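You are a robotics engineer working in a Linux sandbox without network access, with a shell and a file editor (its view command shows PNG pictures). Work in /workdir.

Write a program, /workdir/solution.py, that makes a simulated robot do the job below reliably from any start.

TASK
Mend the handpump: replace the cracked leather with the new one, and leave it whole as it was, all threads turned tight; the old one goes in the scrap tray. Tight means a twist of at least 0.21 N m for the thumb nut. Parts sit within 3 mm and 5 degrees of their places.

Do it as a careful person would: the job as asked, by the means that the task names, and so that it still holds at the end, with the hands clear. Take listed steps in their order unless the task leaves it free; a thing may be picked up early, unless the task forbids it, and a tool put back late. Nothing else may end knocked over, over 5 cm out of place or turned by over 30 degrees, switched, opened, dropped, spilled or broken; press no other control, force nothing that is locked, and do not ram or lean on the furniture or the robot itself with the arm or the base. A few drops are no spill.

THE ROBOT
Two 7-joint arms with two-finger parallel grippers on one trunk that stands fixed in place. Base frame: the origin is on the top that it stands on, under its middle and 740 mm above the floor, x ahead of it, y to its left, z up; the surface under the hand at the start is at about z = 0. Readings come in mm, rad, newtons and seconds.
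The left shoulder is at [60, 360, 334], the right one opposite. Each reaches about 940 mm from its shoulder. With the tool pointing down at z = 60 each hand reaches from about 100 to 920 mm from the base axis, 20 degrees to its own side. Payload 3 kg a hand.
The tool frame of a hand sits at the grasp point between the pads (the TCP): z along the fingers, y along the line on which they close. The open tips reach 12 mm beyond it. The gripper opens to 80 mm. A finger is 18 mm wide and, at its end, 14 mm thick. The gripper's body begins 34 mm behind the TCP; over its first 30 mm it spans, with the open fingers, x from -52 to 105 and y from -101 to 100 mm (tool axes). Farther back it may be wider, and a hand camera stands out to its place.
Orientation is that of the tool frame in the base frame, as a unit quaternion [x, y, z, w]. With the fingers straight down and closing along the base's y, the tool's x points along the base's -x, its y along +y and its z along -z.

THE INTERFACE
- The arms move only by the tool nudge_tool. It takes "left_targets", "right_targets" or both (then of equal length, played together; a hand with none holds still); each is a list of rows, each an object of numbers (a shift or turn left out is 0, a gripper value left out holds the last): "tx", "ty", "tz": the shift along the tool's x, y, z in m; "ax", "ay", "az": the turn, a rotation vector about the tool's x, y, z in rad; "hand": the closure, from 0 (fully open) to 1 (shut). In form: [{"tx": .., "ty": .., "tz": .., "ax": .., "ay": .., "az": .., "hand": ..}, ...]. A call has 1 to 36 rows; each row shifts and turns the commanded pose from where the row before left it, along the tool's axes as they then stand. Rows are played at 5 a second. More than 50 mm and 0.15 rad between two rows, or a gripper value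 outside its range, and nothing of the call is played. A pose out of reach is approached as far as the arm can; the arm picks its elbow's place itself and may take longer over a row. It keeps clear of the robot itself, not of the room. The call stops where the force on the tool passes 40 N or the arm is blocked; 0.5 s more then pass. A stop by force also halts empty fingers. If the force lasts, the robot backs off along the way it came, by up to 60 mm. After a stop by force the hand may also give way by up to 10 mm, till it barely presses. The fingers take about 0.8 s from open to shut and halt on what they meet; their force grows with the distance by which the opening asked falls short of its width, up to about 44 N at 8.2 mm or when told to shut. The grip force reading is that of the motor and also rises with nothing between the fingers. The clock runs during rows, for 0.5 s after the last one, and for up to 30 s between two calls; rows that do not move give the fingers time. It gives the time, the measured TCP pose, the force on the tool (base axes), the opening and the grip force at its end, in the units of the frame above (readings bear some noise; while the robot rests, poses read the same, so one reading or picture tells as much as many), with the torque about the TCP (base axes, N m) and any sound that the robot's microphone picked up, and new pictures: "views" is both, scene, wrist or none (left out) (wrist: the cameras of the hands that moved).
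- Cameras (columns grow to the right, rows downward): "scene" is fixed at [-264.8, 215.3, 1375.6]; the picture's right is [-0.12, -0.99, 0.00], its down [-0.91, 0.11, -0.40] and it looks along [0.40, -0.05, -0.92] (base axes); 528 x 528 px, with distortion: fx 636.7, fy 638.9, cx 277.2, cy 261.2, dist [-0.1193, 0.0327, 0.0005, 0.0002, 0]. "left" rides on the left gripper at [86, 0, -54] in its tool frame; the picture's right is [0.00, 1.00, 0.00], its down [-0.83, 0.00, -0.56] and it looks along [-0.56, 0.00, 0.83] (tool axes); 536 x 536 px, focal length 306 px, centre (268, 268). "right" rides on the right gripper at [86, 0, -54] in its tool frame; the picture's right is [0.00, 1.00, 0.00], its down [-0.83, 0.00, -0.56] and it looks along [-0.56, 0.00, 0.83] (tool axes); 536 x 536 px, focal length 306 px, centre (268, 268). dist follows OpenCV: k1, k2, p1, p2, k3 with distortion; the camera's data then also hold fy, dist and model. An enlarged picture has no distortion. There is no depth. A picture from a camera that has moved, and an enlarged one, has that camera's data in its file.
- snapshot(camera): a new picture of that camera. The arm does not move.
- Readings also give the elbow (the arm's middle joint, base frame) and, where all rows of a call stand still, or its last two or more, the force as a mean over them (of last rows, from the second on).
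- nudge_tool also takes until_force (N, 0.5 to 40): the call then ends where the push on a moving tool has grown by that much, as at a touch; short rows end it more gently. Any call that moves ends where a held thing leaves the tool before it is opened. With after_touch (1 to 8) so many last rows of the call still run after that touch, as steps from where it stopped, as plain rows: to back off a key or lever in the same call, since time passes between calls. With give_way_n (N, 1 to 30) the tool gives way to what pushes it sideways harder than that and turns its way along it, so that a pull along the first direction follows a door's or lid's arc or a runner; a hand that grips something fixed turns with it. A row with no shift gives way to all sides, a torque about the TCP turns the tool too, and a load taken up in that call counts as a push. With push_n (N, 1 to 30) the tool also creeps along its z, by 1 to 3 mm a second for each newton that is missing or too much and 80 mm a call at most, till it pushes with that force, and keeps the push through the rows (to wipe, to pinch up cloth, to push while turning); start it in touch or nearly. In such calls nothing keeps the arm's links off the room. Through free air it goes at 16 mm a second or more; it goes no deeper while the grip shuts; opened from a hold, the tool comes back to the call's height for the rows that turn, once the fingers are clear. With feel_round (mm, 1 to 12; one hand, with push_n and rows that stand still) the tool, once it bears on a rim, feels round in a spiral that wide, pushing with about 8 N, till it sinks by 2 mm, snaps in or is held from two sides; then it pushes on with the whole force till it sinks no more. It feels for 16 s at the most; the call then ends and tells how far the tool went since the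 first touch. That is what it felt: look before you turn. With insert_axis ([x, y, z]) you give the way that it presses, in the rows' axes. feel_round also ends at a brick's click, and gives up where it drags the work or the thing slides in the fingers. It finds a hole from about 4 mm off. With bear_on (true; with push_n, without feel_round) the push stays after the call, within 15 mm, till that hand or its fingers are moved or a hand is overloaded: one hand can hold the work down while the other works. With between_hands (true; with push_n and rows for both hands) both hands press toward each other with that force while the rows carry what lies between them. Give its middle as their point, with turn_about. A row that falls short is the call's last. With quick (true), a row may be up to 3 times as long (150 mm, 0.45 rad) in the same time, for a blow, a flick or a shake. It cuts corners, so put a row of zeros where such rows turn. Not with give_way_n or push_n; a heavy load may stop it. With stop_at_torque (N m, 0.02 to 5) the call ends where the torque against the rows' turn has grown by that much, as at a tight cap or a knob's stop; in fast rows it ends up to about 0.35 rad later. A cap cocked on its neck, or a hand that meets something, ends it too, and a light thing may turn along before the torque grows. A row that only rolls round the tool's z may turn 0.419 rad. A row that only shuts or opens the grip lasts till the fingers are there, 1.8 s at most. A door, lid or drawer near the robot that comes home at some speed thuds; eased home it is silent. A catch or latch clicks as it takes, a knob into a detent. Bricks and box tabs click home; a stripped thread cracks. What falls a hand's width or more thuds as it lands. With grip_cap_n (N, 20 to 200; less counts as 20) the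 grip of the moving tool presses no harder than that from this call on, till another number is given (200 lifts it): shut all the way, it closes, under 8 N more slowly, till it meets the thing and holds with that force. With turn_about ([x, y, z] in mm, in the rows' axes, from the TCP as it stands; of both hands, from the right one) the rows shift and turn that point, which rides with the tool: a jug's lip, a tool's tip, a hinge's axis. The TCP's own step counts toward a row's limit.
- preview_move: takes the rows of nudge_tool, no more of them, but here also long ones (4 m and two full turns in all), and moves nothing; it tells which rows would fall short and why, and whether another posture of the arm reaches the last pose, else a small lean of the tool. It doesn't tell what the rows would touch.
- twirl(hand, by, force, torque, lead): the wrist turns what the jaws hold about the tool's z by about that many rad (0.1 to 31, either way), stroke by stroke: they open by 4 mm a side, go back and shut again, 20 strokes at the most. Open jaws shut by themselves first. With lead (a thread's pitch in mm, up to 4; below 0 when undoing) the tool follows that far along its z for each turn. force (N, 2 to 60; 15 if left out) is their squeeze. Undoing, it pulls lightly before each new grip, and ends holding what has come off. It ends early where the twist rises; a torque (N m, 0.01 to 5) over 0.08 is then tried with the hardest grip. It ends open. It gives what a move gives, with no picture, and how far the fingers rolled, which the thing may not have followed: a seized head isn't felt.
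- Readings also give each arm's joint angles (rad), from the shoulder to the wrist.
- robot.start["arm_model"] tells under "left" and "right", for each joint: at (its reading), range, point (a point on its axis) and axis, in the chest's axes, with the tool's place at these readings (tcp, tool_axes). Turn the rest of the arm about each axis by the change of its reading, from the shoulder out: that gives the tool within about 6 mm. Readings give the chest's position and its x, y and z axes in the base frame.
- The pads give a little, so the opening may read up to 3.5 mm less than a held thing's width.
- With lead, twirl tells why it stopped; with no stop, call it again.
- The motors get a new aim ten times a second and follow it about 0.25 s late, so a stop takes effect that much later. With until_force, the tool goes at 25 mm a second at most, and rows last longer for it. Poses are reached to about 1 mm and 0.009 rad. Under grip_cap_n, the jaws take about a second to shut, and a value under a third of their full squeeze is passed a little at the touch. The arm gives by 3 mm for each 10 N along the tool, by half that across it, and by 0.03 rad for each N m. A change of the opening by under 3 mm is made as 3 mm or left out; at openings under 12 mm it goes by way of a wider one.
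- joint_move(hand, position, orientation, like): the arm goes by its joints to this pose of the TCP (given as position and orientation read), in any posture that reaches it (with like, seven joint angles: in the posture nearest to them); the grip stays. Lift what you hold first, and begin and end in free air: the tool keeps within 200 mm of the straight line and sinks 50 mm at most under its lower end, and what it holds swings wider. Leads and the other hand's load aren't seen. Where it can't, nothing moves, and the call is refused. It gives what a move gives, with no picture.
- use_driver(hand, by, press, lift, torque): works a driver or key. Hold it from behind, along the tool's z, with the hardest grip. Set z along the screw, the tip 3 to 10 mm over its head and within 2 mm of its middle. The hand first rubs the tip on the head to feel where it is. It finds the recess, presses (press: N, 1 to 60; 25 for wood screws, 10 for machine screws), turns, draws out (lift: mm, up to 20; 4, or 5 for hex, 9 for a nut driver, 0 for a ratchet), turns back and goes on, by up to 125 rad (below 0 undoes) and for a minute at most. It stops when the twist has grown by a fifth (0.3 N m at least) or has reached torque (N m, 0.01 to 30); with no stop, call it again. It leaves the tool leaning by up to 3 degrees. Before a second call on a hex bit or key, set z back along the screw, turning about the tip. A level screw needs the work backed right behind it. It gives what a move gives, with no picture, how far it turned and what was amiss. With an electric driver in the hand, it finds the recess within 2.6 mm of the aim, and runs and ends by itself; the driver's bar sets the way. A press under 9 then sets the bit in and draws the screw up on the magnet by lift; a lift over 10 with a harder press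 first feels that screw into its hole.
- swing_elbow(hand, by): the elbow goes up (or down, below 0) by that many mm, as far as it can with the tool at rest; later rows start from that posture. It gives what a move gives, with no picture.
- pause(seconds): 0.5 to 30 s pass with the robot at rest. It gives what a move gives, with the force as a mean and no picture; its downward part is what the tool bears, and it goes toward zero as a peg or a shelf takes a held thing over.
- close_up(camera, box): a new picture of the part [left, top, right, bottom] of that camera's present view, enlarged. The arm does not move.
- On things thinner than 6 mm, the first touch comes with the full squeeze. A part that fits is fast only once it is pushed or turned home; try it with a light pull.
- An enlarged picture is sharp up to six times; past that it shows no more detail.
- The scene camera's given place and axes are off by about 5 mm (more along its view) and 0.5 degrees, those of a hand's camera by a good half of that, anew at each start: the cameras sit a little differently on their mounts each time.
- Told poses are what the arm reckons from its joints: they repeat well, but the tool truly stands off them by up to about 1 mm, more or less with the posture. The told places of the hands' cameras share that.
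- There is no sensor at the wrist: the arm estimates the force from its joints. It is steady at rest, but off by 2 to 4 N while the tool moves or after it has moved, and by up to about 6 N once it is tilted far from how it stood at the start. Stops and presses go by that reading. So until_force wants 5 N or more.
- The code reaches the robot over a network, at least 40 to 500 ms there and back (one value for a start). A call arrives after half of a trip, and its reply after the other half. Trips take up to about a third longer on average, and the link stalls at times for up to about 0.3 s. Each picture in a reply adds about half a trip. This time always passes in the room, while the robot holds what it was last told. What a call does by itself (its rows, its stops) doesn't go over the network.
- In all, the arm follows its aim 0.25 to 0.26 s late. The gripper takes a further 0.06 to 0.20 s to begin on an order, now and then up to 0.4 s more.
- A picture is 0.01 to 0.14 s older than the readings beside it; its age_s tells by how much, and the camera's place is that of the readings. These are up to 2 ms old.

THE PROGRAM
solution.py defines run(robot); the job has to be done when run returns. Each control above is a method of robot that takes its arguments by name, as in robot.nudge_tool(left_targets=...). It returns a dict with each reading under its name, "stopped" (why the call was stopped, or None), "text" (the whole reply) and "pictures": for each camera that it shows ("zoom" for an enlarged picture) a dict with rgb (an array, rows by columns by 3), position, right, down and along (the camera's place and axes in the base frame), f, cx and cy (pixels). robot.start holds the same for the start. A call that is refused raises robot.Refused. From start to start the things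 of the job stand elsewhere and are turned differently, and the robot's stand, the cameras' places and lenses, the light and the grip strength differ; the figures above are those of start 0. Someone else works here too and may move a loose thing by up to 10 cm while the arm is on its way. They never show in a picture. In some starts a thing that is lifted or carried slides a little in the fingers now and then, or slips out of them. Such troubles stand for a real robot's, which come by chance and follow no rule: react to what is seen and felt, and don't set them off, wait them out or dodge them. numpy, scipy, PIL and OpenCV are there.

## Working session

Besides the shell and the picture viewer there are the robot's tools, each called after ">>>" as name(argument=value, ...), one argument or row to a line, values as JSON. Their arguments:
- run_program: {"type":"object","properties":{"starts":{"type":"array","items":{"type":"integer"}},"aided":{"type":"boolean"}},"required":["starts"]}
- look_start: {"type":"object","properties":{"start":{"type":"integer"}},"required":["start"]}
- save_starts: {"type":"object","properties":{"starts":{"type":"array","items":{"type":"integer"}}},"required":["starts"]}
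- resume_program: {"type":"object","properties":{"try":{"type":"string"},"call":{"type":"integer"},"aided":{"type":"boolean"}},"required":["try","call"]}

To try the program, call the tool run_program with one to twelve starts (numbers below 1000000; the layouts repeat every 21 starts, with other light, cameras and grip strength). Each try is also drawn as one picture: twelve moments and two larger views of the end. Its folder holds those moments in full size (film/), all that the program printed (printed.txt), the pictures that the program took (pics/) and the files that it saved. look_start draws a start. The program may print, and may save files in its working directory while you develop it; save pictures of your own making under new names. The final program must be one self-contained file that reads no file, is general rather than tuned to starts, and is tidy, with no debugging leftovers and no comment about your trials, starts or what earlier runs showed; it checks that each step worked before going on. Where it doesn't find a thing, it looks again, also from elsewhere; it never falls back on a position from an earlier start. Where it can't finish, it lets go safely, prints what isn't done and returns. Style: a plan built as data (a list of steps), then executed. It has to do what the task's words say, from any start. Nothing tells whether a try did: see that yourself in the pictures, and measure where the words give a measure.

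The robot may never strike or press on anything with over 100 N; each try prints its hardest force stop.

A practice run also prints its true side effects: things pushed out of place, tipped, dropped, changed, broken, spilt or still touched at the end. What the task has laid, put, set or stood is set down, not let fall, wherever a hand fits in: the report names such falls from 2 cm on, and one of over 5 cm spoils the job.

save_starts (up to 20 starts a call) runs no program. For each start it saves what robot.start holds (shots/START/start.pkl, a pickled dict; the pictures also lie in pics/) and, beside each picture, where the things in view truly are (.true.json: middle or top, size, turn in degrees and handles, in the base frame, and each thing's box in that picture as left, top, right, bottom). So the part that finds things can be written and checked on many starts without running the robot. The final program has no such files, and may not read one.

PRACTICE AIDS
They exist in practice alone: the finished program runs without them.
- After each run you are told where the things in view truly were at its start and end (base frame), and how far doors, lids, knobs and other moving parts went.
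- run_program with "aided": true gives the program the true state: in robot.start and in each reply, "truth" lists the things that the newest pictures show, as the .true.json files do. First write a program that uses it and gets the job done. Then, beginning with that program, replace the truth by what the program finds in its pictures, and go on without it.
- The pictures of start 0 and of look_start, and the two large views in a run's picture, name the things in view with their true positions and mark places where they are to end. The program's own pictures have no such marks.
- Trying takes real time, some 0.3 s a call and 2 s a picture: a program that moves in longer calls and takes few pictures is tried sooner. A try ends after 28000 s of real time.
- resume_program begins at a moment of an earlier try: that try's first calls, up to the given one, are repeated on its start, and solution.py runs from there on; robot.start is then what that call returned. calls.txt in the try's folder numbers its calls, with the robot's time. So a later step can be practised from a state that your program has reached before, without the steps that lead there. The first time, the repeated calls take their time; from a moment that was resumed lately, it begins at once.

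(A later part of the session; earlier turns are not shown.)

```bash
cd /workdir; ls; ls src dev runs 2>/dev/null; wc -l src/*.py
```

```text
dev
pics
runs
shots
solution.py
src
start0
dev:
a.txt
build.py
dims.py
exp1.py
exp2.py
exp3.py
exp4.py
exp5.py
exp6.py
exp7.py
fingercal.py
geo.py
harness.py
keep
kin.py
lib0.py
m0.png
m1.png
m2.png
m3.png
mont.py
ortho.py
ov.py
pio.py
prev1.pkl
prev2.pkl
reach.py
rep.py
src_v1
summ.py
t1.py
t10.py
t11.py
t12.py
t13.py
t14.py
t15.py
t16.py
t2.py
t3.py
t4.py
t5.py
t5a.txt
t5b.txt
t6.py
t7.py
t8.py
t9.py
v.jpg
vis.py
x1.py
x2.py
x3.py
x4.py
x5.py

runs:
003_start14
003_start16
004_start14
005_start0
006_start0
007_start0
008_start1
008_start13
008_start15
008_start16
008_start17
008_start18
008_start19
008_start2
008_start3
008_start5
008_start6
008_start9
009_start4
010_start0
010_start1
010_start4
011_start0
011_start1
011_start4
011_start9
012_start0
013_start1
014_start0
014_start1
014_start2
014_start3
014_start4
014_start9
015_start9
016_start1
017_start1
018_start1
019_start1
020_start9
021_start4
022_start4

src:
a_geometry.py
b_edges.py
c_vision.py
d_things.py
e_arms.py
f_routes.py
g_scene.py
h_job.py
  172 src/a_geometry.py
   74 src/b_edges.py
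  168 src/c_vision.py
  150 src/d_things.py
  306 src/e_arms.py
  111 src/f_routes.py
  161 src/g_scene.py
  348 src/h_job.py
 1490 total
```

```bash
cd /workdir; cat src/a_*.py src/b_*.py src/c_*.py
```

```text
"""Mend the handpump.

Both thumb nuts are undone and laid on the bench, the pump is lifted off, the cracked leather goes
to the scrap tray and the new one onto the studs; then the pump and the nuts go back and the nuts
are turned tight.  Lengths are in mm and angles in degrees, except joint angles (rad).

A pose is a 4 x 4 matrix.  A stance is a pose of the tool whose jaws close level, written as
(x, y, z, azimuth, lean): the tool's x points to the azimuth, and the wrist leans that way.
"""
import itertools
from collections import namedtuple

import cv2
import numpy as np
from scipy.spatial.transform import Rotation

UP = np.array([0., 0., 1.])
SIDES = ('left', 'right')


class Trouble(Exception):
    """An attempt did not work out."""


# ---------------------------------------------------------------------------------------- geometry

def unit(v):
    return np.asarray(v, float) / np.linalg.norm(v, axis=-1, keepdims=True)


def wrap(angle):
    return (angle + 180.) % 360. - 180.


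def heading(angle):
    return np.array([np.cos(np.radians(angle)), np.sin(np.radians(angle)), 0.])


def turn(axis, angle):
    return Rotation.from_euler(axis, angle, degrees=True).as_matrix()


def pose(place=(0, 0, 0), axes=np.eye(3)):
    T = np.eye(4)
    T[:3, :3], T[:3, 3] = axes, place
    return T


def level(x, y, z, yaw=0.):
    return pose((x, y, z), turn('z', yaw))


def inverse(T):
    return pose(-T[:3, :3].T @ T[:3, 3], T[:3, :3].T)


def apply(T, points):
    return np.asarray(points, float) @ T[:3, :3].T + T[:3, 3]


def yaw_of(T):
    return np.degrees(np.arctan2(T[1, 0], T[0, 0]))


def tilt_of(T):
    return np.degrees(np.arccos(np.clip(T[2, 2], -1, 1)))


def apart(A, B):
    """Distance and angle between two poses."""
    angle = Rotation.from_matrix(A[:3, :3].T @ B[:3, :3]).magnitude()
    return np.linalg.norm(A[:3, 3] - B[:3, 3]), np.degrees(angle)


def stance(place, azimuth, lean):
    return np.array([*place, azimuth, lean], float)


def tool_pose(s):
    """The pose of a stance, or the poses of many."""
    (ca, cl), (sa, sl) = np.cos(np.radians(s.T[3:])), np.sin(np.radians(s.T[3:]))
    zero = 0 * ca
    return np.array([[ca * cl, sa * cl, -sl, zero], [sa, -ca, zero, zero],
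                     [-ca * sl, -sa * sl, -cl, zero], [*s.T[:3], zero + 1]]).T


def stance_of(T, near=0.):
    azimuth = near + wrap(np.degrees(np.arctan2(T[0, 1], -T[1, 1])) - near)
    return stance(T[:3, 3], azimuth, np.degrees(np.arctan2(-T[:3, 2] @ heading(azimuth), -T[2, 2])))


def shifted(s, by):
    return s + np.r_[by, 0., 0.]


def raised(s, height):
    return shifted(s, height * UP)


def swung(s, angle):
    return s + [0., 0., 0., angle, 0.]


def backed(s, distance):
    return shifted(s, -distance * tool_pose(s)[:3, 2])


def between(a, b, step, swing):
    """The stances after a up to b, at most `step` and `swing` apart; a and b may be many."""
    count = max(np.linalg.norm((b - a)[..., :3], axis=-1).max() / step,
                np.linalg.norm((b - a)[..., 3:], axis=-1).max() / swing)
    return np.linspace(a, b, max(1, int(np.ceil(count - 1e-6))) + 1)[1:]


# A solid is a rectangle with round corners, drawn out along its z and swollen on all sides.
Solid = namedtuple('Solid', 'pose half corner swell')


def block(low, high, corner=0., axes=np.eye(3)):
    low, high = np.array(low, float), np.array(high, float)
    return Solid(pose((low + high) / 2, axes), (high - low) / 2, corner, 0.)


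def post(x, y, radius, low, high):
    return block((x - radius, y - radius, low), (x + radius, y + radius, high), radius)


def rod(a, b, radius):
    a, b = np.array(a, float), np.array(b, float)
    axes = Rotation.align_vectors([unit(b - a)], [UP])[0].as_matrix()
    return Solid(pose((a + b) / 2, axes), np.array([radius, radius, np.linalg.norm(b - a) / 2]), radius, 0.)


def ball(centre, radius):
    return Solid(pose(centre), np.zeros(3), 0., radius)


def placed(T, solids, swell=0.):
    return [Solid(T @ s.pose, s.half, s.corner, s.swell + swell) for s in solids]


class Solids:
    """Distances from many points to the nearest of many solids."""

    def __init__(self, solids):
        poses = np.array([s.pose for s in solids], np.float32)
        self.axes = poses[:, :3, :3].transpose(1, 2, 0).reshape(3, -1)
        self.shift = np.einsum('ki,kij->jk', poses[:, :3, 3], poses[:, :3, :3]).reshape(-1)
        self.corner = np.array([s.corner for s in solids], np.float32)
        self.swell = np.array([s.swell for s in solids], np.float32)
        self.core = np.array([s.half - [s.corner, s.corner, 0] for s in solids], np.float32).T

    def distance(self, points):
        local = points.reshape(-1, 3).astype(np.float32) @ self.axes - self.shift
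        out = np.maximum(np.abs(local).reshape(len(local), 3, -1) - self.core, 0) ** 2
        side = np.maximum(np.sqrt(out[:, 0] + out[:, 1]) - self.corner, 0)
        return (np.sqrt(side ** 2 + out[:, 2]) - self.swell).min(1).reshape(points.shape[:-1])

    def hide(self, points, eye):
        """Which points lie behind a solid, seen from `eye`."""
        reach = np.linalg.norm(eye - points, axis=1)
        rays, gone = unit(eye - points), np.ones(len(points))
        hidden = np.zeros(len(points), bool)
        for _ in range(48):
            going = np.flatnonzero(~hidden & (gone < reach - 4))
            if not len(going):
                break
            free = self.distance(points[going] + gone[going, None] * rays[going])
            hidden[going] = free <= 0
            gone[going] += np.maximum(free, 1.5 + gone[going] / 30)
        return hidden


# ------------------------------------------------------------------------------ edges of the things

# An edge is a table of rows: point, tangent, outward direction, tone.  The tone says how the
# channels of a picture change on the way out, and how much any change at all counts.
DARK, LIGHT, WARM, BRASS, RED, ANY = range(6)
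TONES = np.array([[6, 0, 0, 0], [-6, 0, 0, 0], [0, -3, -15, .25], [0, 0, -14, .5], [0, -9, 13, .15], [0, 0, 0, 1.]])
ANY_TONE = np.array([5., 14., 14.])


def edge_rows(points, tangents, outward, tone):
    points = np.asarray(points, float)
    return np.c_[points, np.broadcast_to(tangents, points.shape), np.broadcast_to(outward, points.shape),
                 np.full(len(points), tone)]


def segment(a, b, outward, tone, count=8):
    return edge_rows(np.linspace(a, b, count), unit(np.subtract(b, a)), unit(outward), tone)


def circle(x, y, radius, count, start=0., end=360.):
    """An outline: points and outward normals in the plane z = 0."""
    normals = np.array([heading(a) for a in start + (np.arange(count) + .5) * (end - start) / count])
    return [x, y, 0] + radius * normals, normals


def hull(discs, spacing):
    """The outline of a belt laid anticlockwise round discs (x, y, radius)."""
    def bearing(a, b):
        return np.degrees(np.arctan2(b[1] - a[1], b[0] - a[0]) - np.arccos((a[2] - b[2]) / np.hypot(b[0] - a[0], b[1] - a[1])))
    parts = []
    for before, a, b in zip(np.roll(discs, 1, 0), discs, np.roll(discs, -1, 0)):
        end = bearing(a, b)
        sweep = (end - bearing(before, a)) % 360
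        parts.append(circle(*a, max(1, int(np.radians(sweep) * a[2] / spacing * 1.5)), end - sweep, end))
        ends = [[d[0], d[1], 0] + d[2] * heading(end) for d in (a, b)]
        line = np.linspace(*ends, int(np.linalg.norm(ends[1] - ends[0]) / spacing) + 2)[1:-1]
        parts.append((line, np.broadcast_to(heading(end), line.shape)))
    return tuple(np.concatenate(p) for p in zip(*parts))


def rectangle(x, y, corner, spacing):
    return hull([(i * (x - corner), j * (y - corner), corner) for i, j in ((1, 1), (-1, 1), (-1, -1), (1, -1))], spacing)


def rim(outline, z, tone, way=1.):
    """An outline at the top (way 1) or the bottom (way -1) of a thing, or round a level face (way 0)."""
    points, normals = outline
    return edge_rows(points + z * UP, np.cross(UP, normals), unit(normals + way * UP), tone)


def hole(x, radius, z, tone):
    points, normals = circle(x, 0, radius, 14)
    return rim((points, -normals), z, tone, 0.)


def silhouette(outline, low, high, eye, tone, ends=(True, True)):
    """The rims that bound an upright prism as seen from `eye`."""
    near = ((eye - outline[0]) * outline[1]).sum(1) > 0
    bottom, top = rim(outline, low, tone, -1.), rim(outline, high, tone)
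    return np.r_[bottom[(near if eye[2] > low else ~near) & ends[0]], top[(~near if eye[2] > high else near) & ends[1]]]


def flanks(a, b, radius, eye, tone, count=6):
    """The two straight outlines of a cylinder from a to b."""
    a, b = np.array(a, float), np.array(b, float)
    axis = unit(b - a)
    sight = eye - a - ((eye - a) @ axis) * axis
    k = radius / max(np.linalg.norm(sight), radius)
    if k > .8:
        return np.zeros((0, 10))
    normals = [k * unit(sight) + s * np.sqrt(1 - k * k) * np.cross(axis, unit(sight)) for s in (1, -1)]
    return np.concatenate([segment(a + radius * n, b + radius * n, n, tone, count) for n in normals])


# ------------------------------------------------------------------------------------------ vision

def bilinear(image, uv):
    uv = (uv - .5).astype(np.float32)
    return cv2.remap(image, uv[..., 0], uv[..., 1], cv2.INTER_LINEAR, borderMode=cv2.BORDER_REPLICATE)


def told_camera(picture):
    axes = np.array([picture['right'], picture['down'], picture['along']], float).T
    return pose(picture['position'], Rotation.from_matrix(axes).as_matrix())


class View:
    """A picture with its camera; the channels are log brightness, redness and yellowness."""

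    def __init__(self, picture, camera, screens=()):
        self.camera, self.eye, self.screens = camera, camera[:3, 3], list(screens)
        self.f, self.centre = picture['f'], np.array([picture['cx'], picture['cy']])
        self.size = np.array(picture['rgb'].shape[1::-1])
        r, g, b = cv2.split(cv2.GaussianBlur(picture['rgb'].astype(np.float32), (0, 0), .8))
        total = r + g + b + 30
        self.channels = np.dstack([np.log(total), (r - g) / total, (g - b) / total])

    def project(self, points):
        local = (points - self.eye) @ self.camera[:3, :3]
        return self.centre + self.f * local[..., :2] / np.maximum(local[..., 2:], 1.)

    def inside(self, uv, border=3.):
        return ((uv > border) & (uv < self.size - border)).all(-1)

    def shift(self, change):
        self.camera = change @ self.camera
        self.eye = self.camera[:3, 3]

    def sees(self, points, solids):
        seen = self.inside(self.project(points))
        if self.screens + solids:
            seen[seen] = ~Solids(self.screens + solids).hide(points[seen], self.eye)
        return seen

    def from_above(self, corner, step):
        """The homography from the cells of a level grid to this picture."""
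        lens = np.array([[self.f, 0, self.centre[0] - .5], [0, self.f, self.centre[1] - .5], [0, 0, 1]])
        return lens @ self.camera[:3, :3].T @ np.c_[[step, 0, 0], [0, step, 0], corner - self.eye]


def nudged(T, change):
    """The pose shifted along, and turned (in degrees) about, its own axes."""
    return T @ pose(change[:3], Rotation.from_rotvec(change[3:], degrees=True).as_matrix())


class Probe:
    """The edges of a thing that one view should show, each with a line of pixels across it."""

    def __init__(self, view, kind, T, others):
        rows = kind.edges(apply(inverse(T), view.eye))
        rows = rows[view.sees(apply(T, rows[:, :3] + 2.5 * rows[:, 6:9]), placed(T, kind.solids) + others)]
        self.view, self.rows = view, rows
        self.pixels = view.f / np.linalg.norm(apply(T, rows[:, :3]) - view.eye, axis=1)

    def scan(self, T, reach, step):
        """Edge strength at offsets (pixels) across each edge, and how the edges move with the pose."""
        def at(pose_, shift=0.):
            return self.view.project(apply(pose_, self.rows[:, :3] + shift))
        uv = at(T)
        along = unit(at(T, .2 * self.rows[:, 3:6]) - uv + 1e-9)
        across = along[:, ::-1] * [1, -1]
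        across *= np.where(((at(T, .2 * self.rows[:, 6:9]) - uv) * across).sum(1) < 0, -1, 1)[:, None]
        moves = np.stack([((at(nudged(T, .05 * e)) - uv) * across).sum(1) / .05 for e in np.eye(6)], 1)
        span = max(1, int(round(1.5 / step)))
        offsets = np.arange(-int(reach / step) - span, int(reach / step) + span + 1) * step
        line = uv[:, None] + offsets[:, None] * across[:, None]
        profile = sum(bilinear(self.view.channels, line + k * along[:, None]) for k in (-2, -1, 0, 1, 2)) / 5
        rise = profile[:, 2 * span:] - profile[:, :-2 * span]
        tone = TONES[self.rows[:, 9].astype(int)]
        signed = np.einsum('nsc,nc->ns', rise, tone[:, :3])
        strength = np.maximum(signed + tone[:, 3:] * np.linalg.norm(rise * ANY_TONE, axis=2), 0)
        return offsets[span:-span], strength * self.view.inside(line[:, span:-span], 1), moves


def capture(probes, T, spans):
    """The pose within +-spans whose edges fall best on those in the pictures."""
    free = np.flatnonzero(spans)
    cells = max(4, int(round(9000 ** (1 / len(free)) / 2)))
    cells = min(cells, 20)
    grid = np.zeros(((2 * cells + 1) ** len(free), 6), np.float32)
    grid[:, free] = list(itertools.product(*[np.linspace(-spans[i], spans[i], 2 * cells + 1) for i in free]))
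    score = -.01 * ((grid[:, free] / spans[free]) ** 2).sum(1)
    count = sum(len(p.rows) for p in probes)
    for probe in probes:
        moves = probe.scan(T, 1, 1.)[2]
        reach = min(np.percentile(np.abs(moves) @ spans, 90), 160) + 2
        offsets, strength, _ = probe.scan(T, reach, 1.)
        width = int(max(1., .3 * reach / cells)) * 2 + 1
        soft = cv2.dilate(np.tanh(strength).astype(np.float32), np.ones((1, width)))
        index = np.clip(np.rint(grid @ moves.T.astype(np.float32) - offsets[0]), 0, len(offsets) - 1).astype(int)
        score += soft[np.arange(len(soft)), index].sum(1) / count
    return nudged(T, grid[score.argmax()].astype(float))


Fit = namedtuple('Fit', 'pose share count error')


def fit(views, kind, guess, spans, slack, others=()):
    """Refine a pose by the thing's edges.

    `spans` is how far to search and `slack` how far the pose may be expected to stray, both as
    three shifts and three turns in the thing's axes.  The result tells what share of the edges in
    sight was found, and the standard error of each of the six.
    """
    T, spans, slack = guess, np.array(spans, float), np.array(slack, float)

    def probes_at(T):
        probes = [Probe(v, kind, T, list(others)) for v in views]
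        return [p for p in probes if len(p.rows)]
    for shrink in ((1., .3) if spans.any() else ()):
        probes = probes_at(T)
        if probes:
            T = capture(probes, T, spans * shrink)
    probes = probes_at(T)
    if sum(len(p.rows) for p in probes) < 12:
        return Fit(T, 0., 0, np.full(6, np.inf))
    for window in (1.2, 1.2, .8, .6, .4, .4, .3, .3):
        found = [nearest_edges(p, T, window) for p in probes]
        miss, moves, weight = (np.concatenate(part) for part in zip(*found))
        stray = inverse(guess) @ T
        stray = np.r_[stray[:3, 3], Rotation.from_matrix(stray[:3, :3]).as_rotvec(degrees=True)]
        normal = moves.T @ (moves * weight[:, None]) + np.diag(slack ** -2)
        T = nudged(T, np.linalg.solve(normal, moves.T @ (weight * miss) - stray / slack ** 2))
    return Fit(T, np.mean(weight > 0), int(np.sum(weight > 0)), np.sqrt(np.diag(np.linalg.inv(normal))))


def nearest_edges(probe, T, window):
    """Per edge point: the miss in pixels, its change with the pose, and its weight."""
    tolerance = 1.2 + window * probe.pixels
    offsets, strength, moves = probe.scan(T, tolerance.max() + 2, .5)
    low, mid, high = strength[:, :-2], strength[:, 1:-1], strength[:, 2:]
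    nearness = np.maximum(1 - (offsets[1:-1] / tolerance[:, None]) ** 2, 0)
    merit = ((mid >= low) & (mid > high) & (mid > .35)) * mid * nearness
    pick = np.arange(len(mid)), merit.argmax(1)
    bend = np.minimum(low[pick] - 2 * mid[pick] + high[pick], -1e-6)
    miss = offsets[1:-1][pick[1]] + .25 * np.clip((low[pick] - high[pick]) / bend, -1, 1)
    noise = np.hypot(.6, .25 * probe.pixels)
    return miss, moves, (merit[pick] > 0) * np.tanh(mid[pick]) * nearness[pick] ** 2 / noise ** 2



def search(views, kind, low, high, z, step=5.):
    """Poses of an upright thing between two corners of the bench, the likeliest first."""
    shape = tuple(int(n) + 1 for n in (np.subtract(high, low) / step))
    rows = kind.edges(1e6 * UP)
    rows = rows[np.linspace(0, len(rows) - 1, min(len(rows), 44)).astype(int)]
    outward = rows[:, 6:9] * [kind.margin, kind.margin, 0] / np.sqrt(.5)
    yaws = np.arange(0, kind.period, 7.5)
    score = np.zeros((len(yaws), shape[1], shape[0]), np.float32)
    for view, tone in itertools.product(views, set(rows[:, 9])):
        image = cv2.GaussianBlur(view.channels @ TONES[int(tone), :3].astype(np.float32), (0, 0), 1.)
        for (k, yaw), i in itertools.product(enumerate(yaws), np.flatnonzero(rows[:, 9] == tone)):
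            outer, inner = (cv2.warpPerspective(image, view.from_above(apply(level(*low, z, yaw), p), step), shape,
                                                flags=cv2.WARP_INVERSE_MAP | cv2.INTER_NEAREST, borderValue=np.nan)
                            for p in (rows[i, :3] + outward[i], rows[i, :3] - outward[i]))
            rise = np.clip(outer - inner, -1, 1.25) - .25
            np.add(score[k], rise, out=score[k], where=np.isfinite(rise))
    best = score.max(0)
    rows_, columns = np.nonzero((best == cv2.dilate(best, np.ones((9, 9)))) & (best > .15 * len(rows)))
    return [level(low[0] + step * c, low[1] + step * r, z, yaws[score[:, r, c].argmax()])
            for r, c in sorted(zip(rows_, columns), key=lambda cell: -best[cell])]
```

```bash
cd /workdir; cat src/d_*.py src/e_*.py
```

```text
# -------------------------------------------------------------------------------------- the things

# Each thing has its origin under its middle.  The x of the base, the pump and the leathers runs
# from stud to stud; their y points to the pump's lever and to the hinge of the leather's flap.
STUDS = (-62., 62.)
LEATHER_SEAT, PUMP_SEAT, NUT_SEAT, STUD_TOP, TRAY_FLOOR = 70., 74., 79., 95., 4.
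THREAD = 7.5
PLATE = hull([(62, 0, 15.5), (0, 0, 30), (-62, 0, 15.5), (0, 0, 30)], 6.)
BOARD = rectangle(100, 60, 2., 10.)
TRAY_RIM = rectangle(100, 55, 9., 10.)
SHEET = pose((0, -29, 132), turn('x', -27))

# solids: what it fills; balls: the same for a carried thing; period: the turn that leaves its
# outline the same; margin: how far on either side of an edge the coarse search compares colours.
Kind = namedtuple('Kind', 'edges solids balls period margin', defaults=((), (), 180., 6.))


def about(kind, pivot):
    """The same kind of thing with its origin at `pivot`."""
    back = inverse(pivot)

    def edges(eye):
        rows = kind.edges(apply(pivot, eye))
        return np.c_[apply(back, rows[:, :3]), rows[:, 3:6] @ pivot[:3, :3], rows[:, 6:9] @ pivot[:3, :3], rows[:, 9]]
    return Kind(edges, placed(back, kind.solids))


def plate_solids(low, high):
    flank = [Solid(level(i * 28.9, j * 8.2, (low + high) / 2, -i * j * 13.5), np.array([31, 14, (high - low) / 2]), 0., 0.)
             for i in (1, -1) for j in (1, -1)]
    return flank + [block((-77.5, -15.5, low), (77.5, 15.5, high), 15.5), post(0, 0, 30, low, high)]


def base_edges(eye):
    bolts = [silhouette(circle(i * 88, j * 47.5, 4.6, 8), 24, 28, eye, DARK) for i in (1, -1) for j in (1, -1)]
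    studs = [flanks((x, 0, 81), (x, 0, 92), 4., eye, ANY) for x in STUDS]
    return np.concatenate([silhouette(BOARD, 0, 22, eye, WARM), *bolts, *studs])


def pump_edges(eye):
    holes = [hole(x, 5., 5, ANY) for x in STUDS]
    return np.concatenate([silhouette(PLATE, 0, 5, eye, BRASS), *holes,
                           silhouette(circle(0, 0, 25.7, 30), 101, 115.5, eye, BRASS),
                           flanks((0, 0, 15), (0, 0, 90), 22., eye, BRASS, 10),
                           flanks((0, 0, 143.7), (0, 48, 148.5), 3.8, eye, ANY),
                           flanks((0, 56, 149.3), (0, 97, 153.4), 7.6, eye, ANY),
                           flanks((0, -30, 86), (0, -62, 88), 7.5, eye, BRASS)])


def leather_edges(tone):
    def edges(eye):
        holes = [hole(x, 5., 4, ANY) for x in STUDS]
        return np.concatenate([silhouette(PLATE, 0, 4, eye, tone), *holes,
                               silhouette(circle(0, 0, 11., 16), 4, 21, eye, ANY, (False, True))])
    return edges


def hinge_side(view, T):
    """Above 0 if a leather's flap has its hinge toward y: the dark cut is then on the other side."""
    darkness = []
    for middle in (90, 270):
        points, normals = circle(0, 0, 19.7, 12, middle - 24, middle + 24)
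        line = apply(T, points[:, None] + np.linspace(-4, 4, 33)[:, None] * normals[:, None] + 4 * UP)
        seen = view.sees(line[:, 16] + UP, placed(T, LEATHER_SOLIDS))
        profile = bilinear(view.channels[..., 0].copy(), view.project(line))[seen]
        darkness.append(np.median(np.median(profile, 1) - profile.min(1)) if seen.sum() > 3 else .2)
    return darkness[1] - darkness[0]


def nut_edges(eye):
    outline = circle(0, 0, 14.1, 28)
    return np.concatenate([rim(outline, 21, ANY, 0.), hole(0, 4.2, 21, LIGHT), silhouette(outline, 7, 21, eye, DARK, (True, False)),
                           flanks((0, 0, 9), (0, 0, 19), 14.4, eye, DARK, 5)])


def tray_edges(eye):
    return silhouette(TRAY_RIM, 0, 32, eye, RED)


def leaflet_edges(_):
    """Three sides of the sheet, and the outlines of three boards that are printed on it."""
    lines = [(LIGHT, (-210, 149), (-210, -149), (210, -149), (210, 149)),
             (DARK, (77, -52), (77, -124), (192, -124), (192, -52), (77, -52)),
             (DARK, (-192, 53), (-106, 22), (-71, 50)), (DARK, (-44, -114), (18, -135), (43, -113))]
    rows = []
    for tone, *corners in lines:
        corners = apply(SHEET, [(x, 0, z) for x, z in corners])
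        for a, b in zip(corners, corners[1:]):
            rows.append(segment(a, b, np.cross(SHEET[:3, 1], b - a), tone, int(np.linalg.norm(b - a) / 12) + 3)[1:-1])
    return np.concatenate(rows)


def finger_edges(width):
    def edges(_):
        rows = []
        for s in (1, -1):
            def at(x, y, z):
                return x, s * (width / 2 + y), z
            rows += [segment(at(9, 2.5, 8.3), at(9, 8, 8.3), (1, 0, 1), ANY),
                     segment(at(-9, 2, -6.15), at(-9, 8, -6.15), (-1, 0, -1), ANY),
                     segment(at(9, 9, 6.5), at(9, 9, -4.5), (0, s, 0), DARK, 12),
                     segment(at(6, 8.3, -6.3), at(-7, 8.3, -6.3), (0, s, 0), DARK, 12),
                     segment(at(9, 14.15, 6.5), at(9, 14.15, -4.5), (0, s, 0), ANY)]
        return np.concatenate(rows)
    return edges


def hand_solids(width):
    """What of a hand stands in its own camera's way."""
    half = width / 2
    pads = [block((-9.5, s * (half + 7) - 7.7, -7), (9.5, s * (half + 7) + 7.7, 9)) for s in (1, -1)]
    fingers = [rod((0, s * (half + 11), -6), (0, s * (half + 34), -40), 12.5) for s in (1, -1)]
    return pads + fingers + [block((-22, -100, -90), (22, 100, -33))]


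PLATE_BALLS = [(x, 0, 6, r) for x, r in ((-62, 18), (-35, 24), (0, 31), (35, 24), (62, 18))]
LEATHER_SOLIDS = plate_solids(0, 4) + [post(0, 0, 11, 4, 22)]

BASE = Kind(base_edges, [block((-100, -60, 0), (100, 60, 22.5)), post(0, 0, 36, 22, 34), post(0, 0, 25, 24, 62),
                         *plate_solids(60, 70), *[post(x, 0, 4, 70, STUD_TOP) for x in STUDS]], margin=8.)
PUMP = Kind(pump_edges,
            plate_solids(0, 5) + [post(0, 0, 22.5, 5, 101), post(0, 0, 25.7, 101, 115.5), post(0, 0, 18, 116, 122),
                                  block((-5, -8, 115), (5, 24, 147)), rod((0, -8, 143), (0, 54, 149), 4.),
                                  rod((0, 52, 149), (0, 101, 154), 8.), rod((0, 0, 85), (0, -74, 89), 8.),
                                  rod((0, -66, 90), (0, -73, 60), 8.5)],
            PLATE_BALLS + [(0, 0, z, 29) for z in (35, 70, 105)] + [(0, y, 140 + .15 * y, 16) for y in (0, 30, 60, 90)]
            + [(0, -45, 86, 14), (0, -70, 76, 20)], 360.)
NEW_LEATHER = Kind(leather_edges(WARM), LEATHER_SOLIDS, PLATE_BALLS)
OLD_LEATHER = Kind(leather_edges(DARK), LEATHER_SOLIDS, PLATE_BALLS)
NUT = Kind(nut_edges, [post(0, 0, 8.3, 0, 7), post(0, 0, 14, 7, 21)], [(0, 0, 11, 18)], 1., 5.)
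ASSEMBLY = [BASE, about(PUMP, level(0, 0, -PUMP_SEAT)), *[about(NUT, level(x, 0, -NUT_SEAT)) for x in STUDS]]
HANDPUMP = Kind(lambda eye: np.concatenate([part.edges(eye) for part in ASSEMBLY]),
                [s for part in ASSEMBLY for s in part.solids], period=360., margin=7.)
TRAY = Kind(tray_edges, [block((-100, -55, 0), (100, 55, TRAY_FLOOR), 9.)]
            + [block((-95, s * 53.5 - 1.5, 0), (95, s * 53.5 + 1.5, 32)) for s in (1, -1)]
            + [block((s * 98.5 - 1.5, -50, 0), (s * 98.5 + 1.5, 50, 32)) for s in (1, -1)], margin=8.)
LEAFLET = Kind(leaflet_edges, [*placed(SHEET, [block((-210, 1, -149), (210, 4, 149))]), block((-210, -25, 0), (210, 97, 130))],
               period=360., margin=9.)

BENCH = block((-2000, -2000, -500), (2000, 2000, 0))
WALLS = [block((630, -2000, 0), (1500, 2000, 2000)), block((-2000, -1500, 0), (2000, -545, 2000))]
MAST = [post(0, 0, 46, 0, 85), block((-100, -26, 84), (74, 26, 110)), rod((-8, 0, 100), (-190, 0, 860), 20),
        block((-260, -110, 800), (-50, 110, 1000))]


def foot_solids(y):
    return [block((-95, y - 97, 0), (134, y + 97, 25), 45), block((-85, y - 80, 0), (128, y + 80, 90), 55),
            post(60, y, 62, 0, 300)]


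# ---------------------------------------------------------------------------------------- the arms

HAND_BALLS = np.array([(x, y, -46, 14) for x in (-10, 12) for y in np.linspace(-89, 89, 11)]
                      + [(0, y, z, 28) for y in np.linspace(-77, 77, 6) for z in (-62, -80)]
                      + [(x, y, z, 10) for x in (-44, -30) for y in (-10, 10) for z in (-50, -64)]
                      + [(0, 0, -95, 38), (0, 0, -130, 53), (60, 0, -127, 33), (55, 0, -82, 18)]
                      + [(88, y, -54, 23) for y in (-6, 6)], float)
REST = np.array([.15, -.66, -.13, 2.31, .26, 1.99, .03])
LINK_MARGIN, JOINT_MARGIN = 8., .06


def finger_balls(width):
    finger = (3, 7, 6, 7), (-3, 7, 6, 7), (0, 9, -3, 10), (0, 13, -13, 11), (0, 22, -27, 13)
    return np.array([(x, s * (width / 2 + y), z, r) for s in (1, -1) for x, y, z, r in finger])


class Chain:
    """The kinematics of one arm for many postures at once, with balls that cover its links."""

    def __init__(self, start, side):
        model, chest = start['arm_model'][side], np.array(start['chest position'])
        self.home = np.array(model['at'])
        self.low, self.high = np.array(model['range']).T
        self.points, self.axes = np.array(model['point']) + chest, unit(model['axis'])
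        self.tool = pose(model['tcp'] + chest, Rotation.from_matrix(np.array(model['tool_axes']).T).as_matrix())
        self.cross = np.array([np.cross(np.eye(3), a) for a in self.axes])
        shoulder, _, _, elbow, wrist, _, flange = self.points
        upper, down = unit(self.points[2] - shoulder), self.tool[:3, 2]
        fore = self.axes[4] * np.sign(self.axes[4] @ (wrist - elbow))
        aside = self.axes[5] * (1 if side == 'right' else -1)
        flange = flange + down * ((wrist - flange) @ down)
        balls = [(0, shoulder + k * self.axes[1], 58) for k in (-70, 0, 70)]
        balls += [(link, shoulder + k * upper, 60) for link, k in ((1, 110), (1, 170), (2, 220), (2, 265))]
        balls += [(2, elbow + k * self.axes[3], 57) for k in (-55, 0, 55)]
        balls += [(3, wrist - k * fore, 58) for k in (320, 280, 230)]
        balls += [(4, wrist - k * fore + off * aside, r) for k, off, r in
                  ((185, 40, 48), (140, 75, 34), (100, 82, 34), (55, 82, 40), (0, 80, 50), (0, 35, 50))]
        balls += [(5, wrist - 5 * aside, 50), (5, (wrist + flange) / 2, 48)]
        balls += [(5, flange + k * down, 48) for k in (-35, 0, 35)]
        self.link, self.centres, self.radii = (np.array(part) for part in zip(*balls))

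    def links(self, Q):
        change = (np.atleast_2d(Q) - self.home)[..., None, None]
        own = np.eye(3) + np.sin(change) * self.cross + (1 - np.cos(change)) * (self.cross @ self.cross)
        turns, shifts = [np.tile(np.eye(3), (len(own), 1, 1))], [np.zeros((len(own), 3))]
        for i in range(7):
            turns.append(turns[-1] @ own[:, i])
            shifts.append(shifts[-1] + (turns[-2] - turns[-1]) @ self.points[i])
        return np.stack(turns[1:], 1), np.stack(shifts[1:], 1)

    def shape(self, Q):
        """The poses of the tool and the centres of the links' balls."""
        turns, shifts = self.links(Q)
        last = np.tile(np.eye(4), (len(turns), 1, 1))
        last[:, :3, :3], last[:, :3, 3] = turns[:, 6], shifts[:, 6]
        return last @ self.tool, np.einsum('nbij,bj->nbi', turns[:, self.link], self.centres) + shifts[:, self.link]

    def solve(self, Q, T, rounds):
        """The least changes of the postures Q that reach the poses T, and which of them arrive."""
        for done in range(rounds + 1):
            turns, shifts = self.links(Q)
            place = turns[:, 6] @ self.tool[:3, 3] + shifts[:, 6]
            twist = T[..., :3, :3] @ (turns[:, 6] @ self.tool[:3, :3]).transpose(0, 2, 1)
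            error = np.c_[(T[..., :3, 3] - place) / 250, Rotation.from_matrix(twist).as_rotvec()]
            if done == rounds:
                return Q, np.linalg.norm(error, axis=1) < 2e-3
            axes = np.einsum('nkij,kj->nki', turns, self.axes)
            levers = place[:, None] - np.einsum('nkij,kj->nki', turns, self.points) - shifts
            columns = np.concatenate([np.cross(axes, levers) / 250, axes], 2)
            step = (columns @ np.linalg.solve(columns.transpose(0, 2, 1) @ columns + 1e-4 * np.eye(6), error[..., None]))[..., 0]
            step /= np.maximum(1, 2 * np.abs(step).max(1, keepdims=True))
            Q = np.clip(Q + step, self.low + (rounds > 5) * .2, self.high - (rounds > 5) * .2)

    def solids(self, q):
        (tool,), (centres,) = self.shape(q)
        hand = placed(tool, [block((-55, -102, -150), (110, 102, 12), 40.)])
        return hand + [ball(c, r) for c, r in zip(centres, self.radii)]


def riding(T, balls):
    """The centres of balls that ride with the tools T."""
    return balls[..., :3] @ T[:, :3, :3].transpose(0, 2, 1) + T[:, None, :3, 3]


class Room:
    """What one arm, with its jaws at some opening, has to keep clear of."""

    def __init__(self, chain, solids, opening, random):
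        self.chain, self.random = chain, random
        self.solids, self.foot = Solids(solids), Solids(foot_solids(chain.points[0, 1]))
        self.hand = np.r_[HAND_BALLS, finger_balls(opening)]

    def hand_gap(self, T):
        """The hand's clearance; the pads have to come close to things, so theirs counts fourfold."""
        gaps = self.solids.distance(riding(T, self.hand)) - self.hand[:, 3]
        return (gaps * np.where(self.hand[:, 2] > -5, 4, 1)).min(1)

    def gap(self, Q, load=None):
        """The least clearance in each posture; `load` holds more balls that ride with the tool."""
        chain = self.chain
        T, centres = chain.shape(Q)
        near, moving, far = chain.link <= 1, chain.link >= 1, chain.link >= 4
        outer = np.concatenate([centres[:, far], riding(T, self.hand)], 1), np.r_[chain.radii[far], self.hand[:, 3]]
        gaps = [self.hand_gap(T), self.solids.distance(centres[:, moving]) - chain.radii[moving] - LINK_MARGIN,
                self.foot.distance(outer[0]) - outer[1] - LINK_MARGIN,
                np.linalg.norm(outer[0][:, :, None] - centres[:, None, near], axis=3) - outer[1][:, None] - chain.radii[near],
                100 * (np.minimum(Q - chain.low, chain.high - Q) - JOINT_MARGIN)]
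        if load is not None:
            spots = riding(T, load)
            gaps += [np.minimum(self.solids.distance(spots), self.foot.distance(spots)) - load[..., 3],
                     np.linalg.norm(spots[:, :, None] - centres[:, None], axis=3) - load[..., 3:] - chain.radii]
        return np.min([g.reshape(len(T), -1).min(1) for g in gaps], 0)

    def postures(self, stances, tries):
        """Clear postures that reach the stances, and the index of the stance of each."""
        index = np.repeat(np.arange(len(stances)), tries)
        seeds = self.random.uniform(self.chain.low, self.chain.high, (len(index), 7))
        seeds[::2, :6] = REST[:6] + self.random.normal(0, .6, seeds[::2, :6].shape)
        Q, arrived = self.chain.solve(seeds, tool_pose(stances[index]), 24)
        if arrived.any():
            arrived[arrived] = self.gap(Q[arrived]) > 0
        return Q[arrived], index[arrived]

    def follow(self, Q, ways, loads=None):
        """Track each way from its posture as the arm would: the last postures and the least clearances."""
        Q, gap = Q.copy(), np.full(len(Q), 50.)
        for leg in range(ways.shape[1] - 1):
            for stances in between(ways[:, leg], ways[:, leg + 1], 25., 10.) if len(Q) else ():
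                live = np.flatnonzero(gap > 0)
                if len(live):
                    after, arrived = self.chain.solve(Q[live], tool_pose(stances[live]), 3)
                    smooth = arrived & (np.abs(after - Q[live]).max(1) < .4)
                    room = self.gap(after, None if loads is None else loads[live])
                    Q[live], gap[live] = after, np.where(smooth, np.minimum(gap[live], room), -1.)
        return Q, gap

    def path(self, start, goal, margin=15.):
        """Postures from start to goal, between which the arm can go by its joints."""
        ends = np.array([start, goal])
        least = np.minimum(self.gap(ends) - 1.5, margin)

        def clear(a, b):
            Q = np.linspace(a, b, 2 + int(np.abs(b - a).max() / .03))
            needed = np.minimum((least + 40 * np.abs(Q[:, None] - ends).max(2)).min(1), margin)
            return (self.gap(Q) >= needed).all()

        def grow(tree, towards):
            branch = min(tree, key=lambda nodes: np.linalg.norm(nodes[-1] - towards))
            while True:
                length = np.abs(towards - branch[-1]).max()
                node = branch[-1] + (towards - branch[-1]) * min(1., .4 / max(length, 1e-9))
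                if not clear(branch[-1], node):
                    return branch, False
                branch = branch + [node]
                tree.append(branch)
                if length <= .4:
                    return branch, True

        trees = [[start]], [[goal]]
        for count in range(600):
            sample = ends[self.random.integers(2)] if count % 3 else REST
            sample = goal if count == 0 else sample + self.random.normal(0, self.random.uniform(.1, 1.), 7)
            grown, _ = grow(trees[count % 2], sample)
            joined, met = grow(trees[1 - count % 2], grown[-1])
            if met:
                nodes = (grown + joined[::-1])[::-1 if count % 2 else 1]
                kept = [0]
                while kept[-1] < len(nodes) - 1:
                    kept.append(next((j for j in range(len(nodes) - 1, kept[-1] + 1, -1)
                                      if clear(nodes[kept[-1]], nodes[j])), kept[-1] + 1))
                return [nodes[i] for i in kept]
        raise Trouble('there is no clear path for the arm')


class Arm:
    """One arm with its camera.  `aim` is the commanded pose, from which the rows of a move count."""

    def __init__(self, robot, side):
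        self.robot, self.side, self.reading = robot, side, robot.start
        self.chain = Chain(robot.start, side)
        self.aim, self.stance = self.pose, stance_of(self.pose)
        self.mount = inverse(self.pose) @ told_camera(robot.start['pictures'][side])

    def read(self, name):
        return np.array(self.reading[f'{self.side}_{name}'], float)

    @property
    def pose(self):
        return pose(self.read('position'), Rotation.from_quat(self.read('orientation')).as_matrix())

    @property
    def joints(self):
        return self.read('joint angles')

    @property
    def width(self):
        return float(self.read('gripper_width'))

    def forget_aim(self):
        self.aim, self.stance = self.pose, stance_of(self.pose, self.stance[3])

    def ask(self, control, **arguments):
        try:
            return getattr(self.robot, control)(**arguments)
        except self.robot.Refused as why:
            raise Trouble(f'{control} was refused: {why}') from None

    def pause(self, seconds=.5):
        self.reading = self.ask('pause', seconds=seconds)

    def rows(self, way, step, swing):
        """The rows for a way: stances to pass, and numbers, which are openings of the jaws.

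        The robot keeps four decimals of a row, so each row makes up for the rounding of the last.
        """
        rows, aim, at = [], self.aim, self.stance
        for item in way:
            if np.isscalar(item):
                rows.append({'hand': float(np.clip(1 - item / 80, 0, 1))})
                continue
            for at in between(at, item, step, swing):
                change = inverse(aim) @ tool_pose(at)
                values = np.r_[change[:3, 3] / 1000, Rotation.from_matrix(change[:3, :3]).as_rotvec()].round(4)
                aim = aim @ pose(1000 * values[:3], Rotation.from_rotvec(values[3:]).as_matrix())
                rows.append(dict(zip(('tx', 'ty', 'tz', 'ax', 'ay', 'az'), values.tolist())))
        return rows, aim, at

    def move(self, way, step=25., swing=8., **options):
        """Follow a way; tells why the arm stopped short of its end, if it did."""
        rows, self.aim, self.stance = self.rows(way, step, swing)
        for first in range(0, len(rows), 36):
            self.reading = self.ask('nudge_tool', **{f'{self.side}_targets': rows[first:first + 36]}, **options)
            why = self.reading['stopped'] or ('out of reach' in self.reading['text'] and 'out of reach')
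            if why:
                self.forget_aim()
                return why
        return None

    def go(self, way, **options):
        why = self.move(way, **options)
        if why:
            raise Trouble(f'the {self.side} arm stopped: {why}')

    def feel(self, target, force, step=2.):
        """Go straight and slowly towards a stance; tells whether something was met on the way."""
        line, aimed = unit((target - self.stance)[:3]), target
        why = self.move([target], step=step, until_force=force)
        if why and 'was asked' not in why:
            raise Trouble(f'the {self.side} arm stopped: {why}')
        if why:
            self.stance = shifted(aimed, line * (line @ (self.pose[:3, 3] - aimed[:3])))
            self.aim = tool_pose(self.stance)
        return bool(why)

    def lower(self, target, depth=5.):
        """Feel down to a stance and a little beyond; tells how far above it something bore the hand."""
        for force in (8., 13.):
            if not self.feel(raised(target, -depth), force) or self.pose[2, 3] < target[2] + 3:
                break
        return self.pose[2, 3] - target[2]

    def reaches(self, way):
        rows = self.rows(way, 200., 30.)[0][:36]
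        return 'every row is in reach' in self.ask('preview_move', **{f'{self.side}_targets': rows})['text']

    def travel(self, path):
        """Go by the joints through postures, in hops short enough to be made as they are planned."""
        for a, b in zip(path, path[1:]):
            tools = self.chain.shape(np.linspace(a, b, 20))[0]
            length = np.linalg.norm(np.diff(tools[:, :3, 3], axis=0), axis=1).sum()
            for q in np.linspace(a, b, 2 + int(max(length / 280, np.abs(b - a).max() / 1.3)))[1:]:
                T = self.chain.shape(q)[0][0]
                self.reading = self.ask('joint_move', hand=self.side, position=T[:3, 3].tolist(), like=q.tolist(),
                                        orientation=Rotation.from_matrix(T[:3, :3]).as_quat().tolist())
                if self.reading['stopped'] or np.abs(self.joints - q).max() > .15:
                    self.forget_aim()
                    raise Trouble(f"the {self.side} arm did not arrive: {self.reading['stopped']}")
                self.aim, self.stance = T, stance_of(T)

    def look(self, centre=None, radius=0.):
        """A view of all that the camera sees, or an enlarged one of a ball; None if that is out of sight."""
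        if centre is None:
            picture = self.ask('snapshot', camera=self.side)['pictures'][self.side]
        else:
            whole = self.robot.start['pictures'][self.side]
            x, y, depth = apply(inverse(self.pose @ self.mount), centre)
            size = whole['rgb'].shape[0]
            middle = np.array([whole['cx'], whole['cy']]) + whole['f'] * np.array([x, y]) / max(depth, 1.)
            if middle.min() < 0 or middle.max() > size:
                return None
            half = int(np.clip(whole['f'] * radius * np.linalg.norm([x, y, depth]) / depth ** 2, size / 12, size / 2))
            corner = np.clip(middle - half, 0, size - 2 * half).astype(int)
            picture = self.ask('close_up', camera=self.side, box=[*corner.tolist(), *(corner + 2 * half).tolist()])['pictures']['zoom']
        return View(picture, self.pose @ self.mount, placed(self.pose, hand_solids(self.width)))

    def calibrate(self):
        """Find how the camera truly sits, from where it sees the open fingers."""
        self.go([80., 80.])
        view = self.look()
        view.screens = []
        found = fit([view], Kind(finger_edges(80.)), self.pose, (10, 10, 10, 0, 0, 0), (3, 3, 3, .3, .3, .3))
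        if found.share < .7:
            raise Trouble(f'the {self.side} camera does not see its fingers')
        self.mount = inverse(found.pose) @ view.camera
```

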